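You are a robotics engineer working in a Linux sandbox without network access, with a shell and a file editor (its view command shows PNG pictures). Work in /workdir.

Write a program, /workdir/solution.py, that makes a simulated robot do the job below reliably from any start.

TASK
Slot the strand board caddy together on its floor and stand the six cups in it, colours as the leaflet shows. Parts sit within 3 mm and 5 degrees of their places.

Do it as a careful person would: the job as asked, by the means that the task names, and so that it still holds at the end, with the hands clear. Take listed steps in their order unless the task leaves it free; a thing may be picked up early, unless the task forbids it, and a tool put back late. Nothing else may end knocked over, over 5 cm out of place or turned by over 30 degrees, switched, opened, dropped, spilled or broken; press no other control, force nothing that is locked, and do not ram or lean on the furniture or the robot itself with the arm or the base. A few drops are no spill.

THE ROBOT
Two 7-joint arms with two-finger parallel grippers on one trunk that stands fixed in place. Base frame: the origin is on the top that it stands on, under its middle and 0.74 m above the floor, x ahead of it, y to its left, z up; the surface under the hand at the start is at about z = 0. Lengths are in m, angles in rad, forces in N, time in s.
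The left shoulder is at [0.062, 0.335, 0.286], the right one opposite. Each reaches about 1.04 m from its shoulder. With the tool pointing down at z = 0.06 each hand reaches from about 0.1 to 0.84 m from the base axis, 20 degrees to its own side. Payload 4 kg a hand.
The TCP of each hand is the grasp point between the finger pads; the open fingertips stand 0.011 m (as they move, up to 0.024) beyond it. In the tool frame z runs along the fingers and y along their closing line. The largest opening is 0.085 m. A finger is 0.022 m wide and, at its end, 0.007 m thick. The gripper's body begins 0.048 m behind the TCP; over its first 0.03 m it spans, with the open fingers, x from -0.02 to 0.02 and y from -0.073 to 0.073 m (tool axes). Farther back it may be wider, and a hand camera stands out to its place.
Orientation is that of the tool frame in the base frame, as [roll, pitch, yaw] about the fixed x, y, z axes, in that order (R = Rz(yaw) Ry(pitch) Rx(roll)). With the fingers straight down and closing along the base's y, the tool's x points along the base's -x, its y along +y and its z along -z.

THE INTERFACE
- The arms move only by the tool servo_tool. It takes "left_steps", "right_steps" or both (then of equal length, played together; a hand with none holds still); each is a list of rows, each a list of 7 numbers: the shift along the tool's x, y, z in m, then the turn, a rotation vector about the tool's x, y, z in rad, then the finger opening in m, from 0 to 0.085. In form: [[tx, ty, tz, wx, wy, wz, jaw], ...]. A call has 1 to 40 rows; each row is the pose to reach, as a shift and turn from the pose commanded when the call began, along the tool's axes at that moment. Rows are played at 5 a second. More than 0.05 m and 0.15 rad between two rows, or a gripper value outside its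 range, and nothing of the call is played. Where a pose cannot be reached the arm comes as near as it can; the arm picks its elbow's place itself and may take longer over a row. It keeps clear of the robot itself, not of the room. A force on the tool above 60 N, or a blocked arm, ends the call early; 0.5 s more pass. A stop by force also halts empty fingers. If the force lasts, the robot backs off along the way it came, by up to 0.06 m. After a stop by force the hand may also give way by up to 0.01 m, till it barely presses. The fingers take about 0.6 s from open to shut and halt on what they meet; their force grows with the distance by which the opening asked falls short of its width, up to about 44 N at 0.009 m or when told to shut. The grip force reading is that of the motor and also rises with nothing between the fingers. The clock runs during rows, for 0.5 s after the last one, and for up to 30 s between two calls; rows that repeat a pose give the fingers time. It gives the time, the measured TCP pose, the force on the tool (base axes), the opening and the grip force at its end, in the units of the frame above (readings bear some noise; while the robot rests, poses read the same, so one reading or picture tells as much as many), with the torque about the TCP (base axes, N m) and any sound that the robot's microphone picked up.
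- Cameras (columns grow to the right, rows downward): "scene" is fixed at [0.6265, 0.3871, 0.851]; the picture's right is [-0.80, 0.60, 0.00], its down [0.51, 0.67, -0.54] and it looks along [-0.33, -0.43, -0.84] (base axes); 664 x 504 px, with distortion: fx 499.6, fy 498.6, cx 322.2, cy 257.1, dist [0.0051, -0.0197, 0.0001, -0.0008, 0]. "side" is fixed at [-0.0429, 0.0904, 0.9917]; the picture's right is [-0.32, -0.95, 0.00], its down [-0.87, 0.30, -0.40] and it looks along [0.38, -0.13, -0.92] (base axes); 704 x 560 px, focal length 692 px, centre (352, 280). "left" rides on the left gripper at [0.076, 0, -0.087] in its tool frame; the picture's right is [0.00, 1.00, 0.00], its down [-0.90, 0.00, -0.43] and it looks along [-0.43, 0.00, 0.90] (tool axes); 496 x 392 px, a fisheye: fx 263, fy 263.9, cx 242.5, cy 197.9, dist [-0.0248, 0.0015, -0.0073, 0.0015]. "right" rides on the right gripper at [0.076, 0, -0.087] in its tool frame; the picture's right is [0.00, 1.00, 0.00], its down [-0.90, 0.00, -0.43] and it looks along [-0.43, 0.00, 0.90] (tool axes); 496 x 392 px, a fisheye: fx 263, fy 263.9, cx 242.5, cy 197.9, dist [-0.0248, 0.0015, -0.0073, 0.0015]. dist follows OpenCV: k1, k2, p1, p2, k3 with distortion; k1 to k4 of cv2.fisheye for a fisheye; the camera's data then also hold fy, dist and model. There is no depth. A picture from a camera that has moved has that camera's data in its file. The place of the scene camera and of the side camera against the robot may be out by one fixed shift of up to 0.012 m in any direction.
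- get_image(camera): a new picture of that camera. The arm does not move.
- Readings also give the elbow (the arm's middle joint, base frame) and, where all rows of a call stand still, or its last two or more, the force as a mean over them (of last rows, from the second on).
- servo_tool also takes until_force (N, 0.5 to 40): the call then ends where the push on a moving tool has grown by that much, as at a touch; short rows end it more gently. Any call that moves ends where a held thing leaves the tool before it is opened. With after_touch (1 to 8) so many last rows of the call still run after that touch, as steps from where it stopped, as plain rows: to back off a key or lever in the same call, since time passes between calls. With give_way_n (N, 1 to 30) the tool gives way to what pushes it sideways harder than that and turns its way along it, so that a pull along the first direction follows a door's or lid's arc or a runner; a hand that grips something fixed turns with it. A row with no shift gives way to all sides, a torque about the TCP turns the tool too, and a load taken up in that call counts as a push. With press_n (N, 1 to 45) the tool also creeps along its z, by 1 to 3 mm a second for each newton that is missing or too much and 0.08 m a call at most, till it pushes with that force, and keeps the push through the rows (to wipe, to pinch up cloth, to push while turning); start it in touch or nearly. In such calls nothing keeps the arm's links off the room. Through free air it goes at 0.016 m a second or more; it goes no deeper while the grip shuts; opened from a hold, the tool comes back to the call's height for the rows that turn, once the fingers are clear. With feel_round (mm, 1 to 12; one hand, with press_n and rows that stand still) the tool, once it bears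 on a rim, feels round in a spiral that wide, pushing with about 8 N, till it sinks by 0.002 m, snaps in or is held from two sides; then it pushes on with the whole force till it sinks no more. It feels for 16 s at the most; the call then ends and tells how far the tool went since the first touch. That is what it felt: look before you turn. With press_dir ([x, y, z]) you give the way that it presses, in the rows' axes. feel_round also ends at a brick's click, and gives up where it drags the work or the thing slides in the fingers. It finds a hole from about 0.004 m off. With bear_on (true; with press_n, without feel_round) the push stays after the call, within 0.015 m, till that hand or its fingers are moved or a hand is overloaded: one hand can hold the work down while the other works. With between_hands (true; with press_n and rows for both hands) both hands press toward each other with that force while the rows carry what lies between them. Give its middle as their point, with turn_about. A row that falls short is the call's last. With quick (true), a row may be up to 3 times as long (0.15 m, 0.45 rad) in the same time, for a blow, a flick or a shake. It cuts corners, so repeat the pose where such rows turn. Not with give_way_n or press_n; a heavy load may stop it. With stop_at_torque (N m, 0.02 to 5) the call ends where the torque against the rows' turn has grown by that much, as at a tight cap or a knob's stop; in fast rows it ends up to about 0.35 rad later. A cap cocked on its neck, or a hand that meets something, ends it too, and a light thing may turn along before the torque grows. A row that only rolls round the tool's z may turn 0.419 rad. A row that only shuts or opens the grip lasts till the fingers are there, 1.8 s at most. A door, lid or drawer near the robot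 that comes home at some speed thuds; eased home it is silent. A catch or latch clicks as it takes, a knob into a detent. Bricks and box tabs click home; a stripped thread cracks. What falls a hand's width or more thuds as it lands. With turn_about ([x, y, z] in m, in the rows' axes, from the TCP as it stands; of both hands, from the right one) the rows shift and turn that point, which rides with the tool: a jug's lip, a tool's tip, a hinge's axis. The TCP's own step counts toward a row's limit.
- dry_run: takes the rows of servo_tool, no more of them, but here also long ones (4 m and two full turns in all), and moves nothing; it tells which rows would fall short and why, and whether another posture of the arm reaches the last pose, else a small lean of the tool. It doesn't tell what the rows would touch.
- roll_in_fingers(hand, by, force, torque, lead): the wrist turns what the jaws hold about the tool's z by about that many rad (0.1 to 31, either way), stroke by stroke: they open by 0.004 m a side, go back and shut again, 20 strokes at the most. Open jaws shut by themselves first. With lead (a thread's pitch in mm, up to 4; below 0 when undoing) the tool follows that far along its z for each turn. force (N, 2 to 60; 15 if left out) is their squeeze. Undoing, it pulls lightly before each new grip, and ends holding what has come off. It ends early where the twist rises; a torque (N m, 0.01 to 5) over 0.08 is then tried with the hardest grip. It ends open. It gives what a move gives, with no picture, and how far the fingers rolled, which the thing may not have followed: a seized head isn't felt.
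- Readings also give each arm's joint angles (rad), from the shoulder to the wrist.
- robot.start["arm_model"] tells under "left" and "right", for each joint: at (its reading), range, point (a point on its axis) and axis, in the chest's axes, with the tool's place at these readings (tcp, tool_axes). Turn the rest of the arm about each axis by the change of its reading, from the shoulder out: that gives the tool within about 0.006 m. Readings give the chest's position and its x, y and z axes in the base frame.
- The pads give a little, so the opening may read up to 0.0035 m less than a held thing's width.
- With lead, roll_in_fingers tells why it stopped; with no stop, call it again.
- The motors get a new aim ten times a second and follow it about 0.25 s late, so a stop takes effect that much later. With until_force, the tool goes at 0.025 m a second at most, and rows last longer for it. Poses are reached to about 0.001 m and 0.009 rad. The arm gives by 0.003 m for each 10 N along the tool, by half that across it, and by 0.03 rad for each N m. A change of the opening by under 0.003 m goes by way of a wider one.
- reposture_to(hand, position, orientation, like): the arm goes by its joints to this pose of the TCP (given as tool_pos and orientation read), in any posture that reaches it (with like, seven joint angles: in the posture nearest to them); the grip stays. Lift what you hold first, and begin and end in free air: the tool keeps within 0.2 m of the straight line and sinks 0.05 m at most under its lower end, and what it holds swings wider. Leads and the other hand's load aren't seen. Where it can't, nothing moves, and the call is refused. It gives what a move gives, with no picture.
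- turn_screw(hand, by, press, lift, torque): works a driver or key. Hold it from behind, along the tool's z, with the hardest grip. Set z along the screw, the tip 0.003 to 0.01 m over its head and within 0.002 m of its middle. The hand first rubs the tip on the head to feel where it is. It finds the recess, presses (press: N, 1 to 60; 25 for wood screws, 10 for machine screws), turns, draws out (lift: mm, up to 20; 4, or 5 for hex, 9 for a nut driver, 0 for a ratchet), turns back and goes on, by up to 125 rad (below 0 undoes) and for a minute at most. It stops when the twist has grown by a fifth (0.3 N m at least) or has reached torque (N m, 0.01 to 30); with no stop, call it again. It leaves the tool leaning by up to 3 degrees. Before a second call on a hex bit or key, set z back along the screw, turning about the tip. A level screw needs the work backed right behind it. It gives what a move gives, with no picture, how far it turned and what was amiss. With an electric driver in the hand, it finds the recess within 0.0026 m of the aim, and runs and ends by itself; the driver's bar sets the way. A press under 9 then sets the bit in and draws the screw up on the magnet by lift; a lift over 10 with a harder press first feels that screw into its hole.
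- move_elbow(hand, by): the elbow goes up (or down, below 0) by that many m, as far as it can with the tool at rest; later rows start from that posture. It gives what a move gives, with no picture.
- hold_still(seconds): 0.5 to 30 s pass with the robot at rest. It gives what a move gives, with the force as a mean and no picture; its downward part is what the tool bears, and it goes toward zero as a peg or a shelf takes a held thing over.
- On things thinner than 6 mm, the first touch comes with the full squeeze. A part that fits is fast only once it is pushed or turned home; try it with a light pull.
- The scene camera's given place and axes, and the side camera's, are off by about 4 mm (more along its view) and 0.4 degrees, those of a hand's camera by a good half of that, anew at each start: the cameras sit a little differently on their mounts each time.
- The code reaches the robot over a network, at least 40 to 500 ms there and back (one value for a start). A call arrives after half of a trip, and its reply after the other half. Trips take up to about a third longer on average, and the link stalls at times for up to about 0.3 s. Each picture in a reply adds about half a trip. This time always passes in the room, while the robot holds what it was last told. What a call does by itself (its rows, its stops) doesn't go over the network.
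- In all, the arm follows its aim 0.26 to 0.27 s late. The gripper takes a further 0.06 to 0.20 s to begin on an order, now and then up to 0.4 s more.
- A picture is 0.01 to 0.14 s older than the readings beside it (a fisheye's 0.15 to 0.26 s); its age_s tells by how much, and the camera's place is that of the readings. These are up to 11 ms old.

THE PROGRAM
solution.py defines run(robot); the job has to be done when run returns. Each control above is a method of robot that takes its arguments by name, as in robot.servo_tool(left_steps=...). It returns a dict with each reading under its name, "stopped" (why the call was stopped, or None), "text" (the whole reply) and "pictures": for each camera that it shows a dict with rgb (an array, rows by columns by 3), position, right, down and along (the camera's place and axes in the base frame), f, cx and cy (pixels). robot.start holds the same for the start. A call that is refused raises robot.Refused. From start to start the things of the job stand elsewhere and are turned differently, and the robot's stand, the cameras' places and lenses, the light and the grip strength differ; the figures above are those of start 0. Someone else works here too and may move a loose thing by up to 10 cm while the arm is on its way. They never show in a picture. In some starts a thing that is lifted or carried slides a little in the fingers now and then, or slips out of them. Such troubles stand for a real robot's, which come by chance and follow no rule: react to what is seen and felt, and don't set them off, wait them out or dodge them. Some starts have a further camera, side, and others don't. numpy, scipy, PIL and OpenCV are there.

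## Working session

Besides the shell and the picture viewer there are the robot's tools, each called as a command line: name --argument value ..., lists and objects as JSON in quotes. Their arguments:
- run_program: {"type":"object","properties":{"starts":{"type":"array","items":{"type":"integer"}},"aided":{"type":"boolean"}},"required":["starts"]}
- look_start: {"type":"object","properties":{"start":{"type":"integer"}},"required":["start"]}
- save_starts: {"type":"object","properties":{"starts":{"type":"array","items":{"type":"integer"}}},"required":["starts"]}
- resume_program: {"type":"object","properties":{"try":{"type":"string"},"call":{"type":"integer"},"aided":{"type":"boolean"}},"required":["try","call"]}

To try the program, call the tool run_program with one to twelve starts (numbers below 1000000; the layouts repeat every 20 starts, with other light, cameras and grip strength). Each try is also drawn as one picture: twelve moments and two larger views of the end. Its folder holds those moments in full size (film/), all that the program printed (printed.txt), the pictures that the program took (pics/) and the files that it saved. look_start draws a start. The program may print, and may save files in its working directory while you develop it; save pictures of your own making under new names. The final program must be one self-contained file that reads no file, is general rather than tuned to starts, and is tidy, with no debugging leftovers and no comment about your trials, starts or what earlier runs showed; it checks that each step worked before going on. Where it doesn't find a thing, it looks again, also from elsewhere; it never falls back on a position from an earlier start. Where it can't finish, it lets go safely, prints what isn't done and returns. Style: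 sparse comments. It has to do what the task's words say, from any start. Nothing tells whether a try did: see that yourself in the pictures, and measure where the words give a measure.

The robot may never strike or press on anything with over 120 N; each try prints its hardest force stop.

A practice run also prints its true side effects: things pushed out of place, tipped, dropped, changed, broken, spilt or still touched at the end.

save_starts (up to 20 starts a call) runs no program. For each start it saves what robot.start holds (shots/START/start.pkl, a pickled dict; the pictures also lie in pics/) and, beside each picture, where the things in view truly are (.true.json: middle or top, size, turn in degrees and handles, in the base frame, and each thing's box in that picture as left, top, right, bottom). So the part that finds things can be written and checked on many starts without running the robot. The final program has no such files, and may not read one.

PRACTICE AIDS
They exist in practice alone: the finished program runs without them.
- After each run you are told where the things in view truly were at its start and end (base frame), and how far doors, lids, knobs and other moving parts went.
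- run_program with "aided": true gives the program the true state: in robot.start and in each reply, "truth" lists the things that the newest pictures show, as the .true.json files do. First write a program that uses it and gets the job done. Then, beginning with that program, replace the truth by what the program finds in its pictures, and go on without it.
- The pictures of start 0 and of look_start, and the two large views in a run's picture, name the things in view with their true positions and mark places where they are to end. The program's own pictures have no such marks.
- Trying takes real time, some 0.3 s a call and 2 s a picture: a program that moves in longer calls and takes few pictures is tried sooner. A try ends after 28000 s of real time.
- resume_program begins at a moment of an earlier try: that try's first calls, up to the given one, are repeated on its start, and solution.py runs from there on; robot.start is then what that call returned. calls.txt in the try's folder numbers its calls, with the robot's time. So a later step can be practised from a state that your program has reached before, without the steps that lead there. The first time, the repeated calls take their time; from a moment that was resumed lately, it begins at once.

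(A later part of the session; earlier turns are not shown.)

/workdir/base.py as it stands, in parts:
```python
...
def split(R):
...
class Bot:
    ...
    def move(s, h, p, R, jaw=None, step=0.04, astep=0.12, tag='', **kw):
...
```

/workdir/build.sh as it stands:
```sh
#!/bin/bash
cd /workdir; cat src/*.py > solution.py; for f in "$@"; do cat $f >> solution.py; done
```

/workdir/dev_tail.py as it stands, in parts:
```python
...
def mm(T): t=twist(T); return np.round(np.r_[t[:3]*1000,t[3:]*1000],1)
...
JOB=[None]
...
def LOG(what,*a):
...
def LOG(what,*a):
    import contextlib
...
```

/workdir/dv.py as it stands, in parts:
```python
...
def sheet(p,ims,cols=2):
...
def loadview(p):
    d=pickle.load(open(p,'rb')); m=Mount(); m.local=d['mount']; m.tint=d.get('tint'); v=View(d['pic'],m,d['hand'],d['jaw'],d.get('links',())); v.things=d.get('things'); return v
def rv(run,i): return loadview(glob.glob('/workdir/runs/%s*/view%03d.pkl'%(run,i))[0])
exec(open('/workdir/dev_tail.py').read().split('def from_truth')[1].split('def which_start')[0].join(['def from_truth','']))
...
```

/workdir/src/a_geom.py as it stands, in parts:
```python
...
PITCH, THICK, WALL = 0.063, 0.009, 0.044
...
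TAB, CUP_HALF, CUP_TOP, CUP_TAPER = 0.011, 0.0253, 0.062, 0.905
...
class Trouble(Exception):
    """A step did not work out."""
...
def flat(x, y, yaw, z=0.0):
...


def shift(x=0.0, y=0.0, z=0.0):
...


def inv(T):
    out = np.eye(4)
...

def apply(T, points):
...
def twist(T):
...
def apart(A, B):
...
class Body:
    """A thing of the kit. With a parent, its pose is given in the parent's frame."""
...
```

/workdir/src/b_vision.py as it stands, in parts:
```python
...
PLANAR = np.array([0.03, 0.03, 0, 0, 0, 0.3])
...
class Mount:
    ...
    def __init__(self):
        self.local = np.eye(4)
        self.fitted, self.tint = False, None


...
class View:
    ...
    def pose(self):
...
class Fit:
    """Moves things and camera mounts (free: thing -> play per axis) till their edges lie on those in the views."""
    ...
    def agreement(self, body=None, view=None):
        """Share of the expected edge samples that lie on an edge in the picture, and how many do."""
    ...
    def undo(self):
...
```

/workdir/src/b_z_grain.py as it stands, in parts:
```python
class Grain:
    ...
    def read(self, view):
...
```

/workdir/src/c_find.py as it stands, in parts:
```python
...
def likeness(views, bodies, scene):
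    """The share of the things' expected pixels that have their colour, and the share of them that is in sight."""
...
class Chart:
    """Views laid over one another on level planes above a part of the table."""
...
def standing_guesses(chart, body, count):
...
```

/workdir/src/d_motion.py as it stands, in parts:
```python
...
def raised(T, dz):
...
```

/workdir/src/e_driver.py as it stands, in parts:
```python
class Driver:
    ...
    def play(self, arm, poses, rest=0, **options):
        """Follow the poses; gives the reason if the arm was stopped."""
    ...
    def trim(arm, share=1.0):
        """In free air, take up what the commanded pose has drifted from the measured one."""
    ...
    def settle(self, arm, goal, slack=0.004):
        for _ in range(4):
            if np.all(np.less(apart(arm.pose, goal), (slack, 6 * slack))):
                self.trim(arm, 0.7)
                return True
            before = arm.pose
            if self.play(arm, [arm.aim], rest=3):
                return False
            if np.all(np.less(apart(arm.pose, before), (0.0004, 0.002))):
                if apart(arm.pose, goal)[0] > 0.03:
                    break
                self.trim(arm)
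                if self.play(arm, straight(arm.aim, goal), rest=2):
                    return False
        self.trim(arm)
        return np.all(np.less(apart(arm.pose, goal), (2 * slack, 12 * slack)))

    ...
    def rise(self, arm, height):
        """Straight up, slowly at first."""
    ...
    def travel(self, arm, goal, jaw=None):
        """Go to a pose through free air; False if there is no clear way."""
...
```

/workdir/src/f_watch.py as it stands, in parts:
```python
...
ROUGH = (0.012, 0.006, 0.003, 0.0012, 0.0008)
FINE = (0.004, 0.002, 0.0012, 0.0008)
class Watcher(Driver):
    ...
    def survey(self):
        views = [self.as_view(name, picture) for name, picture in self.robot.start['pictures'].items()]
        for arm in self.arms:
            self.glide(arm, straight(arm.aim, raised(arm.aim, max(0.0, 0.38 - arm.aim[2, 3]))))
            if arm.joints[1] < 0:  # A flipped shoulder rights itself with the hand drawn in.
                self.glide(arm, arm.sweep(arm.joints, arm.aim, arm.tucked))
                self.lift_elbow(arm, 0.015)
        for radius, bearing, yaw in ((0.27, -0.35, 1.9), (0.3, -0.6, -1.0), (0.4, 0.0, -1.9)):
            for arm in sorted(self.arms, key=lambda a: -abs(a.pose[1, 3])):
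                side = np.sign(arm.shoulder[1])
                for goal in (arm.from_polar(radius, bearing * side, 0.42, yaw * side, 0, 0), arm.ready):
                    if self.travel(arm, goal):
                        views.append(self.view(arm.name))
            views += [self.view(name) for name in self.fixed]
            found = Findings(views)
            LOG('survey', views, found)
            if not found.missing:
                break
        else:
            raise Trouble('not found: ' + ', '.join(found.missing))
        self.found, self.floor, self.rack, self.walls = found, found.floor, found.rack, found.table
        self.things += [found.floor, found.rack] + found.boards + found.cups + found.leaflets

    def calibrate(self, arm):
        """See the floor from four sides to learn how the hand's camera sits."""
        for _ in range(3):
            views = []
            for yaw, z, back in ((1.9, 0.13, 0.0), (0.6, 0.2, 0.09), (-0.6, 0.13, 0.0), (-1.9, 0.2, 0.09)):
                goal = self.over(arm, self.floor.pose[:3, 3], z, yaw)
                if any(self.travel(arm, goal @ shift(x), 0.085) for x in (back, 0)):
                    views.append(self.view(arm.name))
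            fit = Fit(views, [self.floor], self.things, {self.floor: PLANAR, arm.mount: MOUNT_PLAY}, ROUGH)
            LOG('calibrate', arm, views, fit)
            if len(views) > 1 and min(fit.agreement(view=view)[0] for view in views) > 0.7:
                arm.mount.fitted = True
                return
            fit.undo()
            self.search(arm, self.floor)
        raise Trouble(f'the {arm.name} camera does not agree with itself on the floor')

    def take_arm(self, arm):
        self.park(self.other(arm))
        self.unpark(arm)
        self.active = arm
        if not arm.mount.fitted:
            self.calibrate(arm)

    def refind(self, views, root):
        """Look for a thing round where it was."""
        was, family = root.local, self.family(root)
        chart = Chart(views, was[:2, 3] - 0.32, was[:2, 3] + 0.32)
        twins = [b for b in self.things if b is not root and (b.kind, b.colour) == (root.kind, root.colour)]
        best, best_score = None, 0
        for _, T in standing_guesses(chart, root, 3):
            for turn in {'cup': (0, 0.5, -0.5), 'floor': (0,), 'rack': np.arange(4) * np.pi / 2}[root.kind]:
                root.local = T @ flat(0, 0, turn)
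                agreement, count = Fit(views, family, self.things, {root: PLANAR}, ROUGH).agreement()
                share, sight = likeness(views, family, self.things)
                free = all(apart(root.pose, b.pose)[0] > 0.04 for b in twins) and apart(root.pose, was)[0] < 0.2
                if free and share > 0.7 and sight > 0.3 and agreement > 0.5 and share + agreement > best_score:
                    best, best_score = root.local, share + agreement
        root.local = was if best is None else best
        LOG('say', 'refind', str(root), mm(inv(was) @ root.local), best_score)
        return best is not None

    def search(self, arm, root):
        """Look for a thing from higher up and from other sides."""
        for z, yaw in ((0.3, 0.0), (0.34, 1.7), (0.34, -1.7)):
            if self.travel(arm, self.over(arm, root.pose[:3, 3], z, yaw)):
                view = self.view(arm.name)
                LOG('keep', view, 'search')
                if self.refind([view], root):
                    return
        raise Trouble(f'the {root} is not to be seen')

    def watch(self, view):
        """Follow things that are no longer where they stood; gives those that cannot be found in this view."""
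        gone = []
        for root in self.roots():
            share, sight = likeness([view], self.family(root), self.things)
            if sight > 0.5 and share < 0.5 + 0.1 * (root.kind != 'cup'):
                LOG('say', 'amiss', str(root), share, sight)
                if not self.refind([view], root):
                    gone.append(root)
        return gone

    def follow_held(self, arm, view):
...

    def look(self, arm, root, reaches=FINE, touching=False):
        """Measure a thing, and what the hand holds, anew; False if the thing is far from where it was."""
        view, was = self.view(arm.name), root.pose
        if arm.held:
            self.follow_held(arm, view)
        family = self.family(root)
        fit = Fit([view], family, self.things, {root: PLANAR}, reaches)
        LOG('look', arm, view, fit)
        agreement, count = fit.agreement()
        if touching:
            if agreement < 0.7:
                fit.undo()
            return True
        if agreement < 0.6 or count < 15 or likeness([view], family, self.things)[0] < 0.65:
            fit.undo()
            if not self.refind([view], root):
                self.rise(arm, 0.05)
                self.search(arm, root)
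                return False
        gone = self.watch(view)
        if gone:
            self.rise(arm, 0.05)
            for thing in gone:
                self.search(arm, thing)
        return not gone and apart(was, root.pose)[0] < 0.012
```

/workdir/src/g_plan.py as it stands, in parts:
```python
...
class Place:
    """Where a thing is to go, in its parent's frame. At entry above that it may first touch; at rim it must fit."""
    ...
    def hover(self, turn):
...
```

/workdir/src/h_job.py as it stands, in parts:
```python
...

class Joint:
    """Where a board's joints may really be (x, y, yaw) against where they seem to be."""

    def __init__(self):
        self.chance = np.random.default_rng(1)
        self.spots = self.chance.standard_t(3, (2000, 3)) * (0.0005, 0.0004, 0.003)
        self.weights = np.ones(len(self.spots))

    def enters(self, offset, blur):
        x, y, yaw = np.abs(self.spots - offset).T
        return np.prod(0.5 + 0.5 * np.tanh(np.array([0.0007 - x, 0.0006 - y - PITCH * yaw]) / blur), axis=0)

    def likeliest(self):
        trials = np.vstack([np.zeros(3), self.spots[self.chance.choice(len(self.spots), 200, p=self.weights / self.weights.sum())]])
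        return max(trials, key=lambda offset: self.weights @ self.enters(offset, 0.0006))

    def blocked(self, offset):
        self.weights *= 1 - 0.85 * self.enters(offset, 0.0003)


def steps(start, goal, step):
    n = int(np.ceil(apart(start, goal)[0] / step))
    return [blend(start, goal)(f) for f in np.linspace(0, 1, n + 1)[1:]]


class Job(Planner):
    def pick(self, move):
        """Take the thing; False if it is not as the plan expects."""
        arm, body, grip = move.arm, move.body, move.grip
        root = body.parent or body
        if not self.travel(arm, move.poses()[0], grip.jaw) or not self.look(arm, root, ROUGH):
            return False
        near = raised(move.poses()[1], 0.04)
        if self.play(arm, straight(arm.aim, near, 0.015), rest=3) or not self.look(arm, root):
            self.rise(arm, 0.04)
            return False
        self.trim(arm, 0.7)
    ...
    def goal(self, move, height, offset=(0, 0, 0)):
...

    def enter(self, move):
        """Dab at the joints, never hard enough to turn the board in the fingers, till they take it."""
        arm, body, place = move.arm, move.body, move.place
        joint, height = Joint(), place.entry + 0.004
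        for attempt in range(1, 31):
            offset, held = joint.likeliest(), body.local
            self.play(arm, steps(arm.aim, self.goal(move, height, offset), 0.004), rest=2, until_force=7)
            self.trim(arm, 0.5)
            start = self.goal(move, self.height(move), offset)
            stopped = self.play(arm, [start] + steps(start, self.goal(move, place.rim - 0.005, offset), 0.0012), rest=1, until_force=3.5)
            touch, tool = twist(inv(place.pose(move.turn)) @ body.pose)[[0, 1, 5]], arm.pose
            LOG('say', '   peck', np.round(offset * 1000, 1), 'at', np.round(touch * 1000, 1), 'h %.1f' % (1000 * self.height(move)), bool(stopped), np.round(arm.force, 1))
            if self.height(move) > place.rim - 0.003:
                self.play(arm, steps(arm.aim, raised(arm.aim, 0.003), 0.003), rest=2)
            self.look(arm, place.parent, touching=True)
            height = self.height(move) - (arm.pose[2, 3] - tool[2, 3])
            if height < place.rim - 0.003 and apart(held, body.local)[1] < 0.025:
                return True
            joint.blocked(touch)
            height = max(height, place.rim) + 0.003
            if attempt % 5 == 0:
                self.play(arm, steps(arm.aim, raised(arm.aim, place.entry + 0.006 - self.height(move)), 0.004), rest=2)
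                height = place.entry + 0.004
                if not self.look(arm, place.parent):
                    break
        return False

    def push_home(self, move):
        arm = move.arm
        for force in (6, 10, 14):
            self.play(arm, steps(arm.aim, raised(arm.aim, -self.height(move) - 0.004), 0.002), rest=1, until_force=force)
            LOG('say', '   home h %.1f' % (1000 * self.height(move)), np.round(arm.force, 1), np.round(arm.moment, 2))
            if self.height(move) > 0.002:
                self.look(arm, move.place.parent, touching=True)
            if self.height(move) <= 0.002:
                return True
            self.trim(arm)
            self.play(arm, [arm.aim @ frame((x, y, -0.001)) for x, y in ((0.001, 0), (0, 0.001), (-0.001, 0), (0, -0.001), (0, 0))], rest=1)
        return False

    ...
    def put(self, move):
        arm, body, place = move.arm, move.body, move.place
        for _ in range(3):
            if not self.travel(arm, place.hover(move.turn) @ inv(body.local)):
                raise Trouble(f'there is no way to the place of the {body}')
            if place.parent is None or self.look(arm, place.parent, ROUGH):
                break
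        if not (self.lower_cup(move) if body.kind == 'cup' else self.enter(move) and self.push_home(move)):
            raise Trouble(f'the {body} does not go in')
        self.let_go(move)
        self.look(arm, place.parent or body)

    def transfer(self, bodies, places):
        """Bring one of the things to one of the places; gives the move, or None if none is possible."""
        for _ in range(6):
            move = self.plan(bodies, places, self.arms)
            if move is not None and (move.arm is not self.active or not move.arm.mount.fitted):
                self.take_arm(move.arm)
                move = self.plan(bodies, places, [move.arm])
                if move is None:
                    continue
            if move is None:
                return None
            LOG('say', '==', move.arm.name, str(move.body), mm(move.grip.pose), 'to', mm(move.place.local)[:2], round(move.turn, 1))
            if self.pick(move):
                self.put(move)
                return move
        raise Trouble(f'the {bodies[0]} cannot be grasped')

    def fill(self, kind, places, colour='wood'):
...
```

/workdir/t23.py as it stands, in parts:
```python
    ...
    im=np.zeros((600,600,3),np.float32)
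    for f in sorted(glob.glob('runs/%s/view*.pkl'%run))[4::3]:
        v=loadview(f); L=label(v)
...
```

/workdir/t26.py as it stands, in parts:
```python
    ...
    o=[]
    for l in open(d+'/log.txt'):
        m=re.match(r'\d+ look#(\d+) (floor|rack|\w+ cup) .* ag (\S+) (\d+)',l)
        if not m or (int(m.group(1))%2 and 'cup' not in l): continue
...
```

```bash
cd /workdir && cat > t27.py <<'E'
exec(open('dv.py').read())
import re
for d in [g for a in sys.argv[1:] for g in sorted(glob.glob('runs/%s*'%a))]:
    o=[]
    for l in open(d+'/log.txt'):
        m=re.match(r'\d+ look#(\d+) (floor|rack|\w+ cup) .* ag (\S+) (\d+)',l)
        if not m or (float(m.group(3))>0.9 and int(m.group(1))%5): continue
        v=loadview(d+'/view%03d.pkl'%int(m.group(1))); B=[Body(k,T,colour=c) for k,c,T in v.things]
        k=m.group(2)
        if 'cup' in k: root=min((b for b in B if str(b)==k),key=lambda b:apart(b.pose,v.hand)[0]); fam=[root]
        else:
            root=[b for b in B if b.kind==k][0]
            fam=[b for b in B if np.abs((inv(root.pose)@b.pose)[:2,3]).max()<0.12 and abs(b.pose[2,3]-root.pose[2,3])<(0.0005 if k=='floor' else 0.018) and (k=='floor' or b.kind!='cup')]
            for b in fam:
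                if b is not root: b.put(b.pose,root)
        f=Fit([v],fam,B,{root:PLANAR},FINE[2:]); ag,n=f.agreement()
        lk=likeness([v],fam,B); o.append((k[-3:],int(m.group(1)),float(m.group(3)),round(float(ag),2),n,round(float(lk[0]),2),round(float(lk[1]),2)))
    print(d[9:],len(o),[r for r in o if r[3]<0.7 or r[5]<0.72][:9],'lowag',sum(r[2]<0.7 for r in o),'->',sum(r[3]<0.7 for r in o))
E
OMP_NUM_THREADS=1 python3 t27.py 013_start6 013_start4 013_start2 2>&1 | cut -c1-600
```

```text
start6 40 [('oor', 52, 0.35, 0.67, 314, 0.99, 0.77), ('ack', 60, 0.59, 0.74, 329, 0.67, 0.65), ('oor', 70, 0.0, 0.68, 359, 1.0, 0.85), ('oor', 73, 0.27, 0.67, 412, 1.0, 0.94), ('oor', 84, 0.67, 0.55, 342, 0.97, 0.88), ('oor', 86, 0.39, 0.45, 241, 0.98, 0.89), ('oor', 88, 0.72, 0.62, 392, 0.98, 0.88), ('oor', 94, 0.5, 0.47, 291, 0.98, 0.88), ('oor', 95, 0.61, 0.51, 253, 0.97, 0.88)] lowag 14 -> 8
start4 38 [('cup', 84, 0.64, 0.64, 95, 0.99, 0.65), ('oor', 86, 0.89, 0.57, 467, 0.99, 0.94), ('cup', 92, 0.59, 0.6, 77, 1.0, 0.92), ('cup', 93, 0.59, 0.6, 59, 0.99, 0.76), ('cup', 96, 0.59, 0.59, 78, 1.0, 0.97), ('cup', 97, 0.41, 0.41, 41, 0.99, 0.79), ('oor', 98, 0.41, 0.58, 415, 0.96, 0.87), ('oor', 99, 0.37, 0.56, 433, 0.96, 0.97), ('cup', 100, 0.57, 0.57, 60, 0.99, 0.92)] lowag 9 -> 11
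start2 36 [('cup', 79, 0.52, 0.52, 51, 0.92, 0.77), ('oor', 80, 0.45, 0.68, 494, 0.96, 0.87), ('oor', 81, 0.48, 0.65, 516, 0.95, 0.97), ('cup', 87, 0.57, 0.57, 56, 0.98, 0.78), ('oor', 89, 0.85, 0.69, 487, 0.94, 0.79)] lowag 6 -> 5
```

```bash
cd /workdir && python3 - <<'E'
p='src/f_watch.py'; s=open(p).read()
a=s.index("    def refind(self"); b=s.index("    def search(self")
s=s[:a]+'''    def rate(self, view, root, reaches):
        """Fit a thing to a view; gives how well its edges and colours bear the fit out, from 0 to 2."""
        family = self.family(root)
        fit = Fit([view], family, self.things, {root: PLANAR}, reaches)
        agreement, count = fit.agreement()
        self.last_fit = fit  # LOG
        return (agreement + likeness([view], family, self.things)[0]) * (count > 14 and agreement > 0.35)

    def locate(self, view, root, reaches=ROUGH):
        """Measure a thing where it was, or else find it round there."""
        was = root.local
        best_score, best = self.rate(view, root, reaches), root.local
        LOG('look', None, view, self.last_fit)
        if best_score < 1.65:
            chart = Chart([view], was[:2, 3] - 0.32, was[:2, 3] + 0.32)
            twins = [b for b in self.things if b is not root and (b.kind, b.colour) == (root.kind, root.colour)]
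            for _, T in standing_guesses(chart, root, 3):
                for turn in {'cup': (0, 0.5, -0.5), 'floor': (0,), 'rack': np.arange(4) * np.pi / 2}[root.kind]:
                    root.local = T @ flat(0, 0, turn)
                    score = self.rate(view, root, ROUGH) - 0.05
                    free = all(apart(root.pose, b.pose)[0] > 0.04 for b in twins) and apart(root.pose, was)[0] < 0.2
                    if free and score > best_score and likeness([view], self.family(root), self.things)[1] > 0.3:
                        best, best_score = root.local, score
            LOG('say', 'refind', str(root), mm(inv(was) @ best), best_score)
        root.local = best if best_score > 1.25 else was
        return best_score > 1.25

'''+s[b:]
s=s.replace("""                view = self.view(arm.name)
                LOG('keep', view, 'search')
                if self.refind([view], root):
                    return
""","""                if self.locate(self.view(arm.name), root):
                    return
""")
s=s.replace("if not self.refind([view], root):\n                    gone","if not self.locate(view, root):\n                    gone")
a=s.index("    def look(self")
s=s[:a]+'''    def glance(self, arm, root):
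        """Measure anew what the hand holds and the thing that it touches."""
        view = self.view(arm.name)
        self.follow_held(arm, view)
        fit = Fit([view], self.family(root), self.things, {root: PLANAR}, FINE)
        LOG('look', arm, view, fit)
        if fit.agreement()[0] < 0.55:
            fit.undo()

    def look(self, arm, root, reaches=FINE):
        """Measure a thing, and what the hand holds, anew; False if the thing was far from where it stood."""
        view, was = self.view(arm.name), root.pose
        if arm.held:
            self.follow_held(arm, view)
        gone = self.watch(view) if self.locate(view, root, reaches) else [root]
        if gone:
            self.rise(arm, 0.05)
        for thing in gone:
            self.search(arm, thing)
        return not gone and apart(was, root.pose)[0] < 0.012
'''
s=s.replace("""        self.things += [found.floor, found.rack] + found.boards + found.cups + found.leaflets
""","""        self.things += [found.floor, found.rack] + found.boards + found.cups + found.leaflets
        for arm in sorted(self.arms, key=lambda a: -np.linalg.norm(a.shoulder - self.rack.pose[:3, 3])):
            self.take_arm(arm)
            self.calibrate(arm)
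""")
s=s.replace("""        self.active = arm
        if not arm.mount.fitted:
            self.calibrate(arm)
""","""        self.active = arm
""")
s=s.replace("                arm.mount.fitted = True\n","")
s=s.replace("for view in views) > 0.7:","for view in views) > 0.6:")
open(p,'w').write(s)

p='src/b_vision.py'; s=open(p).read()
s=s.replace("""        self.local = np.eye(4)
        self.fitted, self.tint = False, None
""","""        self.local, self.tint = np.eye(4), None
""")
open(p,'w').write(s)

p='src/h_job.py'; s=open(p).read()
a=s.index("class Joint:"); b=s.index("def steps(")
s=s[:a]+s[b:]
a=s.index("    def enter(self"); b=s.index("    def push_home(self")
s=s[:a]+'''    def rub(self, move, size):
        """Slide the board about on the rim under a light push, so that it drops in where it fits."""
        arm = move.arm
        for phase in self.chance.uniform(0, 2 * np.pi, (4, 3)):
            offsets = size * np.sin(phase + np.outer(range(14), (0.4, 0.95, 0.6))) * (0.0013, 0.0012, 0.009)
            height = self.height(move)
            self.play(arm, [self.goal(move, height, offset) for offset in offsets], press_n=2.5, press_dir=(-arm.aim[2, :3]).tolist())
            arm.aim = raised(arm.aim, arm.pose[2, 3] - arm.aim[2, 3])
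            LOG('say', '   rub h %.1f' % (1000 * self.height(move)), np.round(twist(inv(move.place.pose(move.turn)) @ move.body.pose)[[0, 1, 5]] * 1000, 1), np.round(arm.force, 1), np.round(arm.moment, 2))
            if self.height(move) < move.place.rim - 0.003:
                return

    def enter(self, move):
        """Bring the board's joints in, never pushing hard enough to turn it in the fingers."""
        arm, body, place = move.arm, move.body, move.place
        for size in (1, 1, 1.5, 1, 2, 1.5):
            held = body.local
            self.play(arm, steps(arm.aim, self.goal(move, place.entry + 0.004), 0.004), rest=2, until_force=7)
            self.trim(arm, 0.5)
            start = self.goal(move, self.height(move))
            self.play(arm, [start] + steps(start, self.goal(move, place.rim - 0.005), 0.0012), rest=1, until_force=3.5)
            LOG('say', '   peck at', np.round(twist(inv(place.pose(move.turn)) @ body.pose)[[0, 1, 5]] * 1000, 1), 'h %.1f' % (1000 * self.height(move)), np.round(arm.force, 1))
            if self.height(move) > place.rim - 0.003:
                self.rub(move, size)
            self.glance(arm, place.parent)
            if self.height(move) < place.rim - 0.003 and apart(held, body.local)[1] < 0.025:
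                return True
            self.trim(arm)
            self.play(arm, steps(arm.aim, raised(arm.aim, place.entry + 0.008 - self.height(move)), 0.003), rest=2)
            self.glance(arm, place.parent)
        return False

'''+s[b:]
s=s.replace("self.look(arm, move.place.parent, touching=True)","self.glance(arm, move.place.parent)").replace("self.look(arm, place.parent, touching=True)","self.glance(arm, place.parent)")
s=s.replace("class Job(Planner):\n","class Job(Planner):\n    chance = np.random.default_rng(1)\n\n")
s=s.replace("""        for _ in range(3):
            if not self.travel(arm, place.hover(move.turn) @ inv(body.local)):
                raise Trouble(f'there is no way to the place of the {body}')
            if place.parent is None or self.look(arm, place.parent, ROUGH):
                break
""","""        for _ in range(4):
            if not self.travel(arm, place.hover(move.turn) @ inv(body.local)):
                raise Trouble(f'there is no way to the place of the {body}')
            if place.parent is None or self.look(arm, place.parent, ROUGH):
                break
        else:
            raise Trouble(f'the place of the {body} is not to be seen')
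""")
s=s.replace("if move is not None and (move.arm is not self.active or not move.arm.mount.fitted):","if move is not None and move.arm is not self.active:")
open(p,'w').write(s)
E
cat > x5.py <<'E'

def run(robot):
    import traceback
    job=Job(robot); JOB[0]=job
    rng=np.random.default_rng(5); enter=Job.enter
    def trial(self,move):
        true=move.place.local
        for k in range({'side':3,'cross':1,'handle':6}[move.body.kind]):
            off=rng.uniform(-1,1,3)*(0.0015,0.0012,0.006)
            move.place.local=true@flat(*off); t=self.reply['t']
            ok=enter(self,move)
            LOG('say','TRIAL',move.body.kind,move.place.parent.kind,np.round(off*1000,1),ok,'%.0f s'%(self.reply['t']-t))
            move.place.local=true
            self.trim(move.arm)
            self.play(move.arm,steps(move.arm.aim,raised(move.arm.aim,move.place.entry+0.025-self.height(move)),0.003),rest=2)
            self.look(move.arm,move.place.parent)
        return enter(self,move)
    Job.enter=trial
    try:
        job.survey()
        floor=job.floor
        job.fill('side', [Place(floor, shift(0, y, 0), TAB) for y in (-PITCH, PITCH)])
        job.fill('cross', [Place(floor, flat(x * PITCH, 0, np.pi / 2), WALL, WALL / 2) for x in (-1.5, -0.5, 0.5, 1.5)])
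        job.fill('handle', [Place(floor, np.eye(4), WALL, WALL / 2)])
    except Trouble as e:
        print('TROUBLE',e); LOG('say','TROUBLE',e,job.reply['stopped'])
    except Exception:
        print(traceback.format_exc()[-900:])
E
./build.sh dev_tail.py x5.py && python3 -c "import solution"
```

```text
(no output)
```

run_program --starts '[12,7]'

```text
start 12: the program ran to its end; ended at 984 s after 308 calls; force stops 0; side effects: none; picture: runs/014_start12/film.png
truly, at the start (base frame, m): caddy floor middle [0.157, -0.149, 0.006], turned 178.0 degrees; caddy side middle [0.148, 0.085, 0.034], turned -75.0 degrees; caddy side middle [0.252, 0.113, 0.034], turned -75.0 degrees; cross board middle [0.183, 0.094, 0.028], turned -75.0 degrees; cross board middle [0.218, 0.104, 0.028], turned -75.0 degrees; cross board middle [0.287, 0.122, 0.028], turned -75.0 degrees; cross board middle [0.322, 0.132, 0.028], turned -75.0 degrees; handle board middle [0.357, 0.141, 0.066], turned -75.0 degrees; red parts cup middle [0.39, -0.15, 0.031], turned 149.0 degrees; red parts cup middle [0.411, -0.38, 0.031], turned -27.0 degrees; yellow parts cup middle [0.165, -0.344, 0.031], turned -99.0 degrees; yellow parts cup middle [0.38, -0.55, 0.031], turned 0.0 degrees; blue parts cup middle [0.174, -0.447, 0.031], turned 150.0 degrees; blue parts cup middle [0.275, -0.361, 0.031], turned -95.0 degrees; caddy leaflet middle [0.568, -0.115, 0.133], turned -92.0 degrees; spacer sleeve middle [0.285, -0.565, 0.011], turned -90.0 degrees
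truly, at the end (base frame, m): caddy floor middle [0.154, -0.149, 0.006], turned 177.0 degrees; caddy side middle [0.157, -0.086, 0.029], turned -3.0 degrees; caddy side middle [0.151, -0.212, 0.029], turned 177.0 degrees; cross board middle [0.123, -0.148, 0.034], turned -93.0 degrees; cross board middle [0.186, -0.151, 0.034], turned -93.0 degrees; cross board middle [0.249, -0.154, 0.034], turned -93.0 degrees; cross board middle [0.06, -0.145, 0.034], turned -93.0 degrees; handle board middle [0.154, -0.15, 0.072], turned -3.0 degrees; red parts cup middle [0.39, -0.15, 0.031], turned 149.0 degrees; red parts cup middle [0.411, -0.38, 0.031], turned -27.0 degrees; yellow parts cup middle [0.165, -0.344, 0.031], turned -99.0 degrees; yellow parts cup middle [0.38, -0.55, 0.031], turned 0.0 degrees; blue parts cup middle [0.174, -0.447, 0.031], turned 150.0 degrees; blue parts cup middle [0.275, -0.361, 0.031], turned -95.0 degrees; slotted board holder middle [0.253, 0.115, 0.011], turned -76.0 degrees; caddy leaflet middle [0.568, -0.115, 0.133], turned -92.0 degrees

start 7: the program ran to its end; ended at 1108 s after 374 calls; force stops 0; side effects: none; picture: runs/014_start7/film.png
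truly, at the start (base frame, m): caddy floor middle [0.327, -0.161, 0.006], turned -20.0 degrees; caddy side middle [0.271, 0.106, 0.034], turned -82.0 degrees; caddy side middle [0.378, 0.122, 0.034], turned -82.0 degrees; cross board middle [0.307, 0.111, 0.028], turned -82.0 degrees; cross board middle [0.342, 0.116, 0.028], turned -82.0 degrees; cross board middle [0.414, 0.127, 0.028], turned -82.0 degrees; cross board middle [0.449, 0.132, 0.028], turned -82.0 degrees; handle board middle [0.485, 0.137, 0.066], turned -82.0 degrees; red parts cup middle [0.196, -0.375, 0.031], turned -28.0 degrees; red parts cup middle [0.359, -0.428, 0.031], turned 18.0 degrees; yellow parts cup middle [0.413, -0.338, 0.031], turned -149.0 degrees; yellow parts cup middle [0.381, -0.525, 0.031], turned -61.0 degrees; blue parts cup middle [0.515, -0.358, 0.031], turned 172.0 degrees; blue parts cup middle [0.08, -0.49, 0.031], turned 159.0 degrees; caddy leaflet middle [0.679, -0.19, 0.133], turned -89.0 degrees; slotted board holder middle [0.378, 0.122, 0.011], turned -82.0 degrees
truly, at the end (base frame, m): caddy floor middle [0.326, -0.157, 0.006], turned -19.0 degrees; caddy side middle [0.346, -0.097, 0.029], turned -19.0 degrees; caddy side middle [0.306, -0.216, 0.029], turned -19.0 degrees; cross board middle [0.236, -0.126, 0.034], turned -109.0 degrees; cross board middle [0.296, -0.146, 0.034], turned -109.0 degrees; cross board middle [0.356, -0.166, 0.034], turned -109.0 degrees; cross board middle [0.416, -0.186, 0.034], turned -109.0 degrees; handle board middle [0.326, -0.156, 0.072], turned -19.0 degrees; red parts cup middle [0.196, -0.375, 0.031], turned -28.0 degrees; red parts cup middle [0.359, -0.428, 0.031], turned 18.0 degrees; yellow parts cup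 middle [0.413, -0.338, 0.031], turned -149.0 degrees; yellow parts cup middle [0.381, -0.525, 0.031], turned -61.0 degrees; blue parts cup middle [0.515, -0.358, 0.031], turned 172.0 degrees; blue parts cup middle [0.08, -0.49, 0.031], turned 159.0 degrees; slotted board holder middle [0.378, 0.122, 0.011], turned -82.0 degrees; caddy leaflet middle [0.679, -0.19, 0.133], turned -89.0 degrees
```

```bash
cd /workdir && for s in 12 7; do grep -a "TRIAL\|rub\|peck\|==\|home\|SLID" runs/014_start$s/log.txt | python3 -c "
import sys,re
o=''
for l in sys.stdin:
    if 'peck' in l: o+=' P%s'%l.split(' h ')[1].split()[0]
    elif 'rub' in l: o+=' r%s'%l.split(' h ')[1].split()[0]
    elif 'SLID' in l: o+=' '+re.sub(' +',' ',l.strip())[4:26]
    elif 'TRIAL' in l: print('  ',re.sub(' +',' ',l.split('TRIAL')[1].strip()),o); o=''
    elif 'home' in l: print('   final',o,'home',l.split(' h ')[1].split()[0]); o=''
"; done | cut -c1-200; grep calib runs/014_start12/log.txt | cut -c1-250
```

```text
   side floor [0.9 0.7 0.2] True 14 s  P10.1 r6.8
   side floor [-0.6 -1.1 -1.4] True 10 s  P5.9
   side floor [-0.3 -1.1 -5.4] True 17 s  P11.1 r9.3 r-0.0
   final  P9.8 r2.7 home 0.1
   side floor [ 1.5 0.4 -3.2] True 12 s  P10.9 r7.1
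   side floor [-0.2 1.1 4.8] True 8 s  P6.1
   side floor [ 1. -0.3 -0.1] True 12 s  P9.4 r5.4
   final  P6.2 home -0.1
   cross floor [ 0.5 -1.1 0.7] True 14 s  P17.0
   final  P16.4 home 0.2
   cross floor [-0.7 0.9 -5.2] True 16 s  P20.2 r10.1
   final  P20.3 r11.6 home 0.2
   handle rack [ 0.5 0.9 -3.3] True 16 s  P16.0 r15.3 r4.1
   handle rack [ 1.2 0.9 -5.8] True 12 s  P16.1 r11.7
   handle rack [ 0.6 -1.2 0. ] True 12 s  P16.5 r6.3
   handle rack [-0.2 -0.7 -2.1] True 23 s  P16.3 r14.3 r13.3 r13.0 r12.3  [ 0. 0. -15.3] match 
   handle rack [ 0.9 -0.4 -4.2] True 8 s  P10.8
   handle rack [ 0.6 -0.1 3.6] True 12 s  P14.1 r4.5
   final  P11.2 home 0.1
   cross floor [-0.8 -0.4 3.6] True 12 s  P17.0
   final  P17.0 home 0.2
   cross floor [ 0. 0. -3.2] True 13 s  P17.6
   final  P16.8 home 0.2
   handle floor [-1.5 1. -5. ] True 29 s  P21.5 r20.8 r21.1 r21.0 r15.9
   handle floor [ 1. -0.3 5.4] True 16 s  P20.7 r13.8
   handle floor [-0.3 1. 0.7] True 12 s  P16.8
   handle floor [-0.8 0.6 2.1] True 17 s  P20.5 r12.1
   handle floor [ 0.6 -0.1 -3.3] True 16 s  P20.0 r6.4
   handle floor [ 0.4 -0.9 2.3] True 21 s  P21.7 r20.6 r14.4
   final  P17.0 home 0.0
   side floor [0.9 0.7 0.2] True 20 s  P10.8 r10.8 r8.0 r-0.1
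   side floor [-0.6 -1.1 -1.4] True 9 s  P9.3 r-0.2
   side floor [-0.3 -1.1 -5.4] True 15 s  P10.8 r9.6 r-0.1
   final  P5.2 home 0.0
   side floor [ 1.5 0.4 -3.2] True 11 s   [-0. 5.2 0. ] match 0 P9.8 r6.8
   side floor [-0.2 1.1 4.8] True 9 s  P5.0
   side floor [ 1. -0.3 -0.1] True 12 s  P9.1 r-0.4
   final  P9.2 r0.7 home -0.2
   cross floor [ 0.5 -1.1 0.7] True 16 s   [0. 4.1 0. ] match 0. P20.5 r9.8
   final   [0. 6.4 0. ] match 0. P17.2 home -0.6
   cross floor [-0.7 0.9 -5.2] True 12 s  P16.8
   final  P17.1 home -0.3
   handle rack [ 0.5 0.9 -3.3] True 11 s  P15.9 r8.3
   handle rack [ 1.2 0.9 -5.8] True 10 s  P15.8 r6.7
   handle rack [ 0.6 -1.2 0. ] True 12 s  P16.1 r8.6
   handle rack [-0.2 -0.7 -2.1] True 25 s  P16.0 r11.7  [ 0. 0. -32.] match 0 P16.1 r9.6
   handle rack [ 0.9 -0.4 -4.2] True 10 s   [ 0. 0. 19.3] match 0 P16.3 r5.6
   handle rack [ 0.6 -0.1 3.6] True 9 s  P16.1 r6.2
   final  P11.8  [ 0.1 -0. -28. ] matc P16.0 r11.8 home -0.0
   cross floor [-0.8 -0.4 3.6] True 15 s   [0. 5.4 0. ] match 0. P20.6 r11.8
   final  P19.5 r6.6 home -0.2
   cross floor [ 0. 0. -3.2] True 11 s  P16.8
   final  P17.2 home -0.0
   handle floor [-1.5 1. -5. ] True 143 s  P21.7 r21.9 r22.0 r21.9 r21.7 P22.0 r21.8 r22.1 r21.7 r21.8 P21.8 r21.6 r21.6 r21.3 r21.3 P22.3 r22.0 r22.3 r21.8 r21.8 P22.0 r20.9 r15.0  [-0.1 -0. 21.3] ma
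   handle floor [ 1. -0.3 5.4] True 13 s  P17.2
   handle floor [-0.3 1. 0.7] True 26 s  P22.3 r22.1 r22.0 r21.8 r14.8  [ 0. -0. 10.] match 0
   handle floor [-0.8 0.6 2.1] True 54 s  P22.3 r22.2 r22.2 r22.1 r22.1 P22.3 r21.6 r21.8 r18.0
   handle floor [ 0.6 -0.1 -3.3] True 19 s  P21.0 r19.0 r7.4  [ 0. 0. 15.3] match 0
   handle floor [ 0.4 -0.9 2.3] True 22 s  P22.0 r22.1 r21.8 r13.8  [ 0. 0. 11.3] match 0
   final  P21.9 r21.0 r21.3 r20.4 r8.5  [0. 0. 8.7] match 0.7 home -0.0
83 calibrate#4 floor [-1.   1.2  0.   0.   0.  14.3] sd [0.05 0.04 0.   0.   0.   1.24] ag 0.95 1523
116 calibrate#8 floor [-0.2 -0.1  0.   0.   0.   1. ] sd [0.04 0.03 0.   0.   0.   1.07] ag 0.99 1614
```

```bash
cd /workdir && grep -a "TRIAL\|rub\|peck\|==\|home\|SLID\|look" runs/014_start7/log.txt | awk '/== .* handle/{n++} n==2' | sed 's/  */ /g; s/sd \[[^]]*\]//' | cut -c1-100 | grep -v "^.*look.*floor" | head -64
```

```text
722 == left handle board [ 0. 0. 108.3 3141.6 0. 0. ] to [0. 0.] 0.0
727 look#87 rack [-0.3 -0.2 0. 0. 0. -0.4]  ag 1.00 265
730 look#88 rack [-0.2 -0.1 0. 0. 0. 0.4]  ag 1.00 247
736 look#89 handle board [ 0.9 -0.5 0. 0. -0. 3.4]  ag 0.94 102
754 peck at [-0.1 -0.3 3.3] h 21.7 [ 0.6 -1.4 -0.2]
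758 rub h 21.9 [-1.6 -0.8 -5.7] [0.8 0.7 2.6] [0.04 0.01 0.07]
761 rub h 22.0 [ 0.8 -0.7 8.3] [-0.3 0.3 2.4] [ 0.03 0.02 -0.03]
764 rub h 21.9 [-1.1 -0.6 -2.7] [-0.1 -0.6 0.5] [0.02 0. 0.06]
768 rub h 21.7 [-0.5 -0.4 -2.7] [ 1.3 -1.4 1.6] [-0.1 0.01 0.09]
784 peck at [ 0.6 -1. -0.2] h 22.0 [-0.3 0.8 0.6]
788 rub h 21.8 [-1.2 -1.1 -7.2] [-0.6 -1.2 1.2] [-0.12 0.02 0.08]
791 rub h 22.1 [ 0.5 -0.2 3.8] [-0.8 -0.7 0.6] [-0.14 0.04 0.02]
795 rub h 21.7 [-0.7 -0. 3.8] [-2.8 -0.3 2.6] [-0.05 0.04 0. ]
798 rub h 21.8 [0.4 0. 3.8] [ 0.7 -2.4 1.9] [-0.18 0.07 -0.02]
816 peck at [-0.5 -0.4 5.7] h 21.8 [-0.6 -0.5 -0.2]
820 rub h 21.6 [-2.8 0.5 8.7] [-2.8 -1.5 0.4] [-0.16 0.08 -0.07]
824 rub h 21.6 [ 1.3 0.6 12.7] [ 0.3 -1.7 2.6] [-0.08 0.08 -0.22]
827 rub h 21.3 [-2.1 -0.3 -5.3] [ 2. -0.1 2.6] [ 0.03 -0.05 0.04]
830 rub h 21.3 [-2.6 -0.2 12.7] [ 1.8 -0.7 1.2] [ 0.02 0.04 -0.07]
848 peck at [-0.1 -0.1 0.9] h 22.3 [ 0.3 -0.2 -1.2]
852 rub h 22.0 [-1.6 -0.3 1.9] [-1.6 -1.6 0.7] [-0.14 0.09 0. ]
855 rub h 22.3 [0.6 0. 0.9] [-0.5 -2. 0.3] [-0.12 0.06 0.08]
859 rub h 21.8 [ 0.6 -0.3 -3.1] [-0.4 -0.8 0.6] [-0.08 0.06 0.08]
862 rub h 21.8 [-0.8 -0.2 1.9] [ 0. -0.3 0.8] [-0.03 0.06 0. ]
879 peck at [-0.1 -1. 4.1] h 22.0 [-0.7 -0.2 0.5]
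883 rub h 20.9 [ 3.1 -1.7 17.1] [ 1.2 1.5 -0.8] [ 0.05 -0.03 -0.03]
886 rub h 15.0 [ 1. -1.5 18.1] [-1.8 1.2 -1.3] [ 0.05 0.07 -0.05]
 SLID [-0.1 -0. 21.3] match 0.77
886 TRIAL handle floor [-1.5 1. -5. ] True 143 s
908 peck at [1.6 0.8 0. ] h 17.2 [-0.2 -0.3 -1.9]
908 TRIAL handle floor [ 1. -0.3 5.4] True 13 s
929 peck at [-0.1 -0.4 -1.1] h 22.3 [ 0. -0.5 -1. ]
932 rub h 22.1 [-0.1 -0.1 1.8] [ 2.2 -0.5 2. ] [-0.13 -0.11 -0.08]
936 rub h 22.0 [-0.1 -0.3 -5.1] [ 3.6 -0.6 1.9] [-0.09 -0.13 0.04]
939 rub h 21.8 [-0.7 0.2 -4.1] [-0.4 -0.9 1.7] [-0.09 0.01 0.04]
942 rub h 14.8 [-0.8 0.4 2.9] [ 1.7 -2.4 -0.2] [-0.1 -0.16 -0.02]
 SLID [ 0. -0. 10.] match 0.77
942 TRIAL handle floor [-0.3 1. 0.7] True 26 s
964 peck at [-1.1 -0.6 1.2] h 22.3 [ 0.5 -0.8 1.2]
968 rub h 22.2 [-1.9 -0.5 7.1] [0.7 0.1 0.3] [-0.01 0.01 -0.12]
971 rub h 22.2 [-1.9 -0.3 4.1] [-1.6 -0.3 0.6] [-0.13 0.03 -0.12]
974 rub h 22.1 [ 0.3 -0.6 10.1] [1. 0.2 3.3] [ 0.06 -0.02 -0.16]
978 rub h 22.1 [-1.2 -0.6 7. ] [0.5 0.9 0.5] [ 0.04 -0.02 -0.11]
995 peck at [-0.1 -0.7 -0.6] h 22.3 [ 0.6 -0.4 -0.6]
999 rub h 21.6 [ 1.5 -0. 7.2] [ 2.3 -0.4 1.9] [ 0.03 -0.05 -0.14]
1002 rub h 21.8 [ 0.3 -0.5 8.3] [ 2.2 -0.9 2.8] [ 0.03 0. -0.15]
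1006 rub h 18.0 [ 0.9 -1.4 1.3] [ 1.7 0.2 -0.9] [-0.09 -0.19 0.05]
1006 TRIAL handle floor [-0.8 0.6 2.1] True 54 s
1025 peck at [ 0.5 0. -2.6] h 21.0 [ 2. -0.6 0.1]
1028 rub h 19.0 [ 0.1 0.1 -4.6] [ 1.1 -0.8 -1.6] [-0.07 -0.15 0.08]
1032 rub h 7.4 [-0. 0.7 -3.7] [ 0.1 0. -0.8] [-0.02 0.06 0.08]
 SLID [ 0. 0. 15.3] match 0.77
1032 TRIAL handle floor [ 0.6 -0.1 -3.3] True 19 s
1053 peck at [-0.5 -0.5 -4.7] h 22.0 [ 0.2 -0.2 -0.1]
1056 rub h 22.1 [ -0. 1. -10.7] [-0.1 -2. 0.4] [-0.08 -0.04 0.07]
1060 rub h 21.8 [-0.3 -0.2 -6.7] [ 2.1 -0.7 1.7] [ 0.06 -0.09 0.1 ]
1063 rub h 13.8 [-1.1 -0.5 3.4] [ 0.5 -0.6 -0.8] [-0.01 -0.08 -0.03]
 SLID [ 0. 0. 11.3] match 0.76
1063 TRIAL handle floor [ 0.4 -0.9 2.3] True 22 s
1084 peck at [-0.2 -0.9 1.1] h 21.9 [ 0.3 0.4 -0.7]
1087 rub h 21.0 [ 1.4 0.4 -6.1] [-0.5 -1.3 -1. ] [-0.08 0.01 0.05]
1090 rub h 21.3 [-0.2 -0.1 4.8] [2.9 0.1 0.5] [-0.05 -0.11 0.01]
1094 rub h 20.4 [0.2 0.5 2.8] [1.3 0. 0.4] [ 0.04 0.02 -0.08]
1097 rub h 8.5 [0.1 1.1 0.9] [-0.6 0.1 -0.7] [-0.03 0.05 -0.05]
```

```bash
cd /workdir && cp -r src bak/src_014 && ls runs/013_start2/pics | tail -4; head -c 600 shots/2/pics/000_scene.true.json; echo; cat > t28.py <<'E'
exec(open('dv.py').read())
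for d in [g for a in sys.argv[1:] for g in sorted(glob.glob('runs/%s*'%a))]:
    fs=sorted(glob.glob(d+'/view*.pkl')); seen=[]; o=[]
    for f in fs[55:]:
        v=loadview(f)
        if v.hand is None: continue
        B=[Body(k,T,colour=c) for k,c,T in v.things]; root=[b for b in B if b.kind=='floor'][0]
        fam=[b for b in B if np.abs((inv(root.pose)@b.pose)[:2,3]).max()<0.12 and abs(b.pose[2,3]-root.pose[2,3])<0.0005]
        for b in fam:
            if b is not root: b.put(b.pose,root)
        new=[b for b in fam if b.kind=='cup' and B.index(b) not in seen]
        for b in new:
            seen.append(B.index(b))
            play=(0.002,0.002,0.002,0.02,0.02,0.05)
            was=b.local
            fit=Fit([v],fam,B,{root:PLANAR,b:play},FINE)
            d_=b.local@inv(was); c=apply(b.local,(0,0,0.031))-apply(was,(0,0,0.031))
            o.append('%s %s %.0f ag%.2f'%(b.colour[0],np.round(c*1000,1),np.degrees(twist(d_)[5]),fit.agreement(b)[0]))
    print(d[9:],' | '.join(o))
E
OMP_NUM_THREADS=1 python3 t28.py 013 2>&1 | sed 's/  */ /g' | cut -c1-330
```

```text
341_left.json
341_left.png
346_left.json
346_left.png
{"time_s": 0.0, "things": [{"name": "caddy floor", "centre": [0.315, -0.15, 0.006], "size": [0.234, 0.17, 0.012], "yaw": -90.0, "tilt": 0, "foot_top_z": [0.0, 0.012], "box": [319, 245, 415, 331]}, {"name": "caddy side", "centre": [0.159, 0.162, 0.034], "size": [0.226, 0.009, 0.055], "yaw": -87.0, "tilt": 0, "foot_top_z": [0.006, 0.061], "box": [295, 152, 301, 218]}, {"name": "caddy side", "centre": [0.267, 0.168, 0.034], "size": [0.226, 0.009, 0.055], "yaw": -87.0, "tilt": 0, "foot_top_z": [0.006, 0.061], "box": [343, 152, 350, 218]}, {"name": "cross board", "centre": [0.195, 0.164, 0.028], "s
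start0 
start1 y [0.4 0.7 1.9] 1 ag1.00 | y [ 0.4 -0.7 2.3] 0 ag0.82 | b [ 0.1 -0.8 2.1] 0 ag1.00 | r [0.7 0.9 1.2] 0 ag0.96 | r [ 0.5 -0.2 1.7] 0 ag1.00
start12 
start14 y [ 0.1 -0.6 2.8] 0 ag1.00 | y [ 0.8 -0. 1.9] -0 ag0.67 | b [-1.8 0.3 1.6] 0 ag1.00 | r [-0.8 0.3 1.8] 0 ag0.88 | r [-0.7 0.1 1.7] 1 ag0.95 | b [0.9 1.3 0.5] 0 ag0.71
start2 y [ 0.4 -1.2 0.8] 0 ag0.80 | y [-1.3 -0.3 2.5] 0 ag1.00 | b [ 0.6 -0.7 2.9] -0 ag0.88 | r [-0.7 1.7 2.5] -0 ag0.98 | r [-1.1 1.7 1.9] 0 ag0.79 | b [0.6 0.4 3.6] -0 ag0.90
start3 y [0.2 1.3 2.7] 0 ag0.68 | y [0.7 0.1 2.3] -0 ag1.00 | b [0.5 0.1 3.1] 0 ag0.88 | r [0.9 1.5 2.2] 0 ag0.89 | r [-1.6 1.1 1.1] 0 ag1.00 | b [ 0.7 -0.9 2.8] -0 ag0.90
start4 y [-0.6 0.6 1.6] -0 ag1.00 | y [-0.3 -1.9 1.4] 1 ag0.97 | b [ 0. -1.5 3.7] 0 ag1.00 | r [0.5 0.2 2.6] 0 ag0.96 | r [-0.7 0.4 2.4] 0 ag1.00 | b [2.4 0.2 0.8] 1 ag0.83
start5 y [ 1.5 -0.6 1.4] 0 ag1.00 | y [ 0.7 -1. 2.4] 0 ag0.77 | b [ 1.1 -0.2 1.7] -1 ag1.00 | r [ 0.9 -0.9 2.4] -0 ag0.88 | r [ 0.1 -1.1 3.1] 1 ag0.98 | b [-0.8 -0. 3.7] 0 ag0.88
start6 y [ 0.1 -0.7 2.6] 0 ag0.92 | y [ 1. 1. -3.2] -3 ag0.72
start9 y [-0.1 0.5 1.9] 0 ag0.70 | y [0. 0.1 1.2] 0 ag1.00 | b [-1.1 -0.6 2.7] -0 ag0.90 | r [-1.6 1.1 1.6] -0 ag1.00 | r [ 0.2 -1.4 -0.1] 0 ag0.71 | b [ 0.5 -0.1 1.1] 0 ag1.00
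```

```bash
cd /workdir
cat > t29.py <<'E'
exec(open('dv.py').read())
vs=[rv('012_start7',i) for i in range(8,14)]
sheet('v/a.png',[v.rgb for v in vs],3)
print([mm(v.hand)[:3] for v in vs])
E
python3 t29.py
```

```text
Traceback (most recent call last):
  File "/workdir/t29.py", line 4, in <module>
    print([mm(v.hand)[:3] for v in vs])
           ~~^^^^^^^^
  File "<string>", line 24, in mm
  File "<string>", line 54, in twist
TypeError: 'NoneType' object is not subscriptable
```

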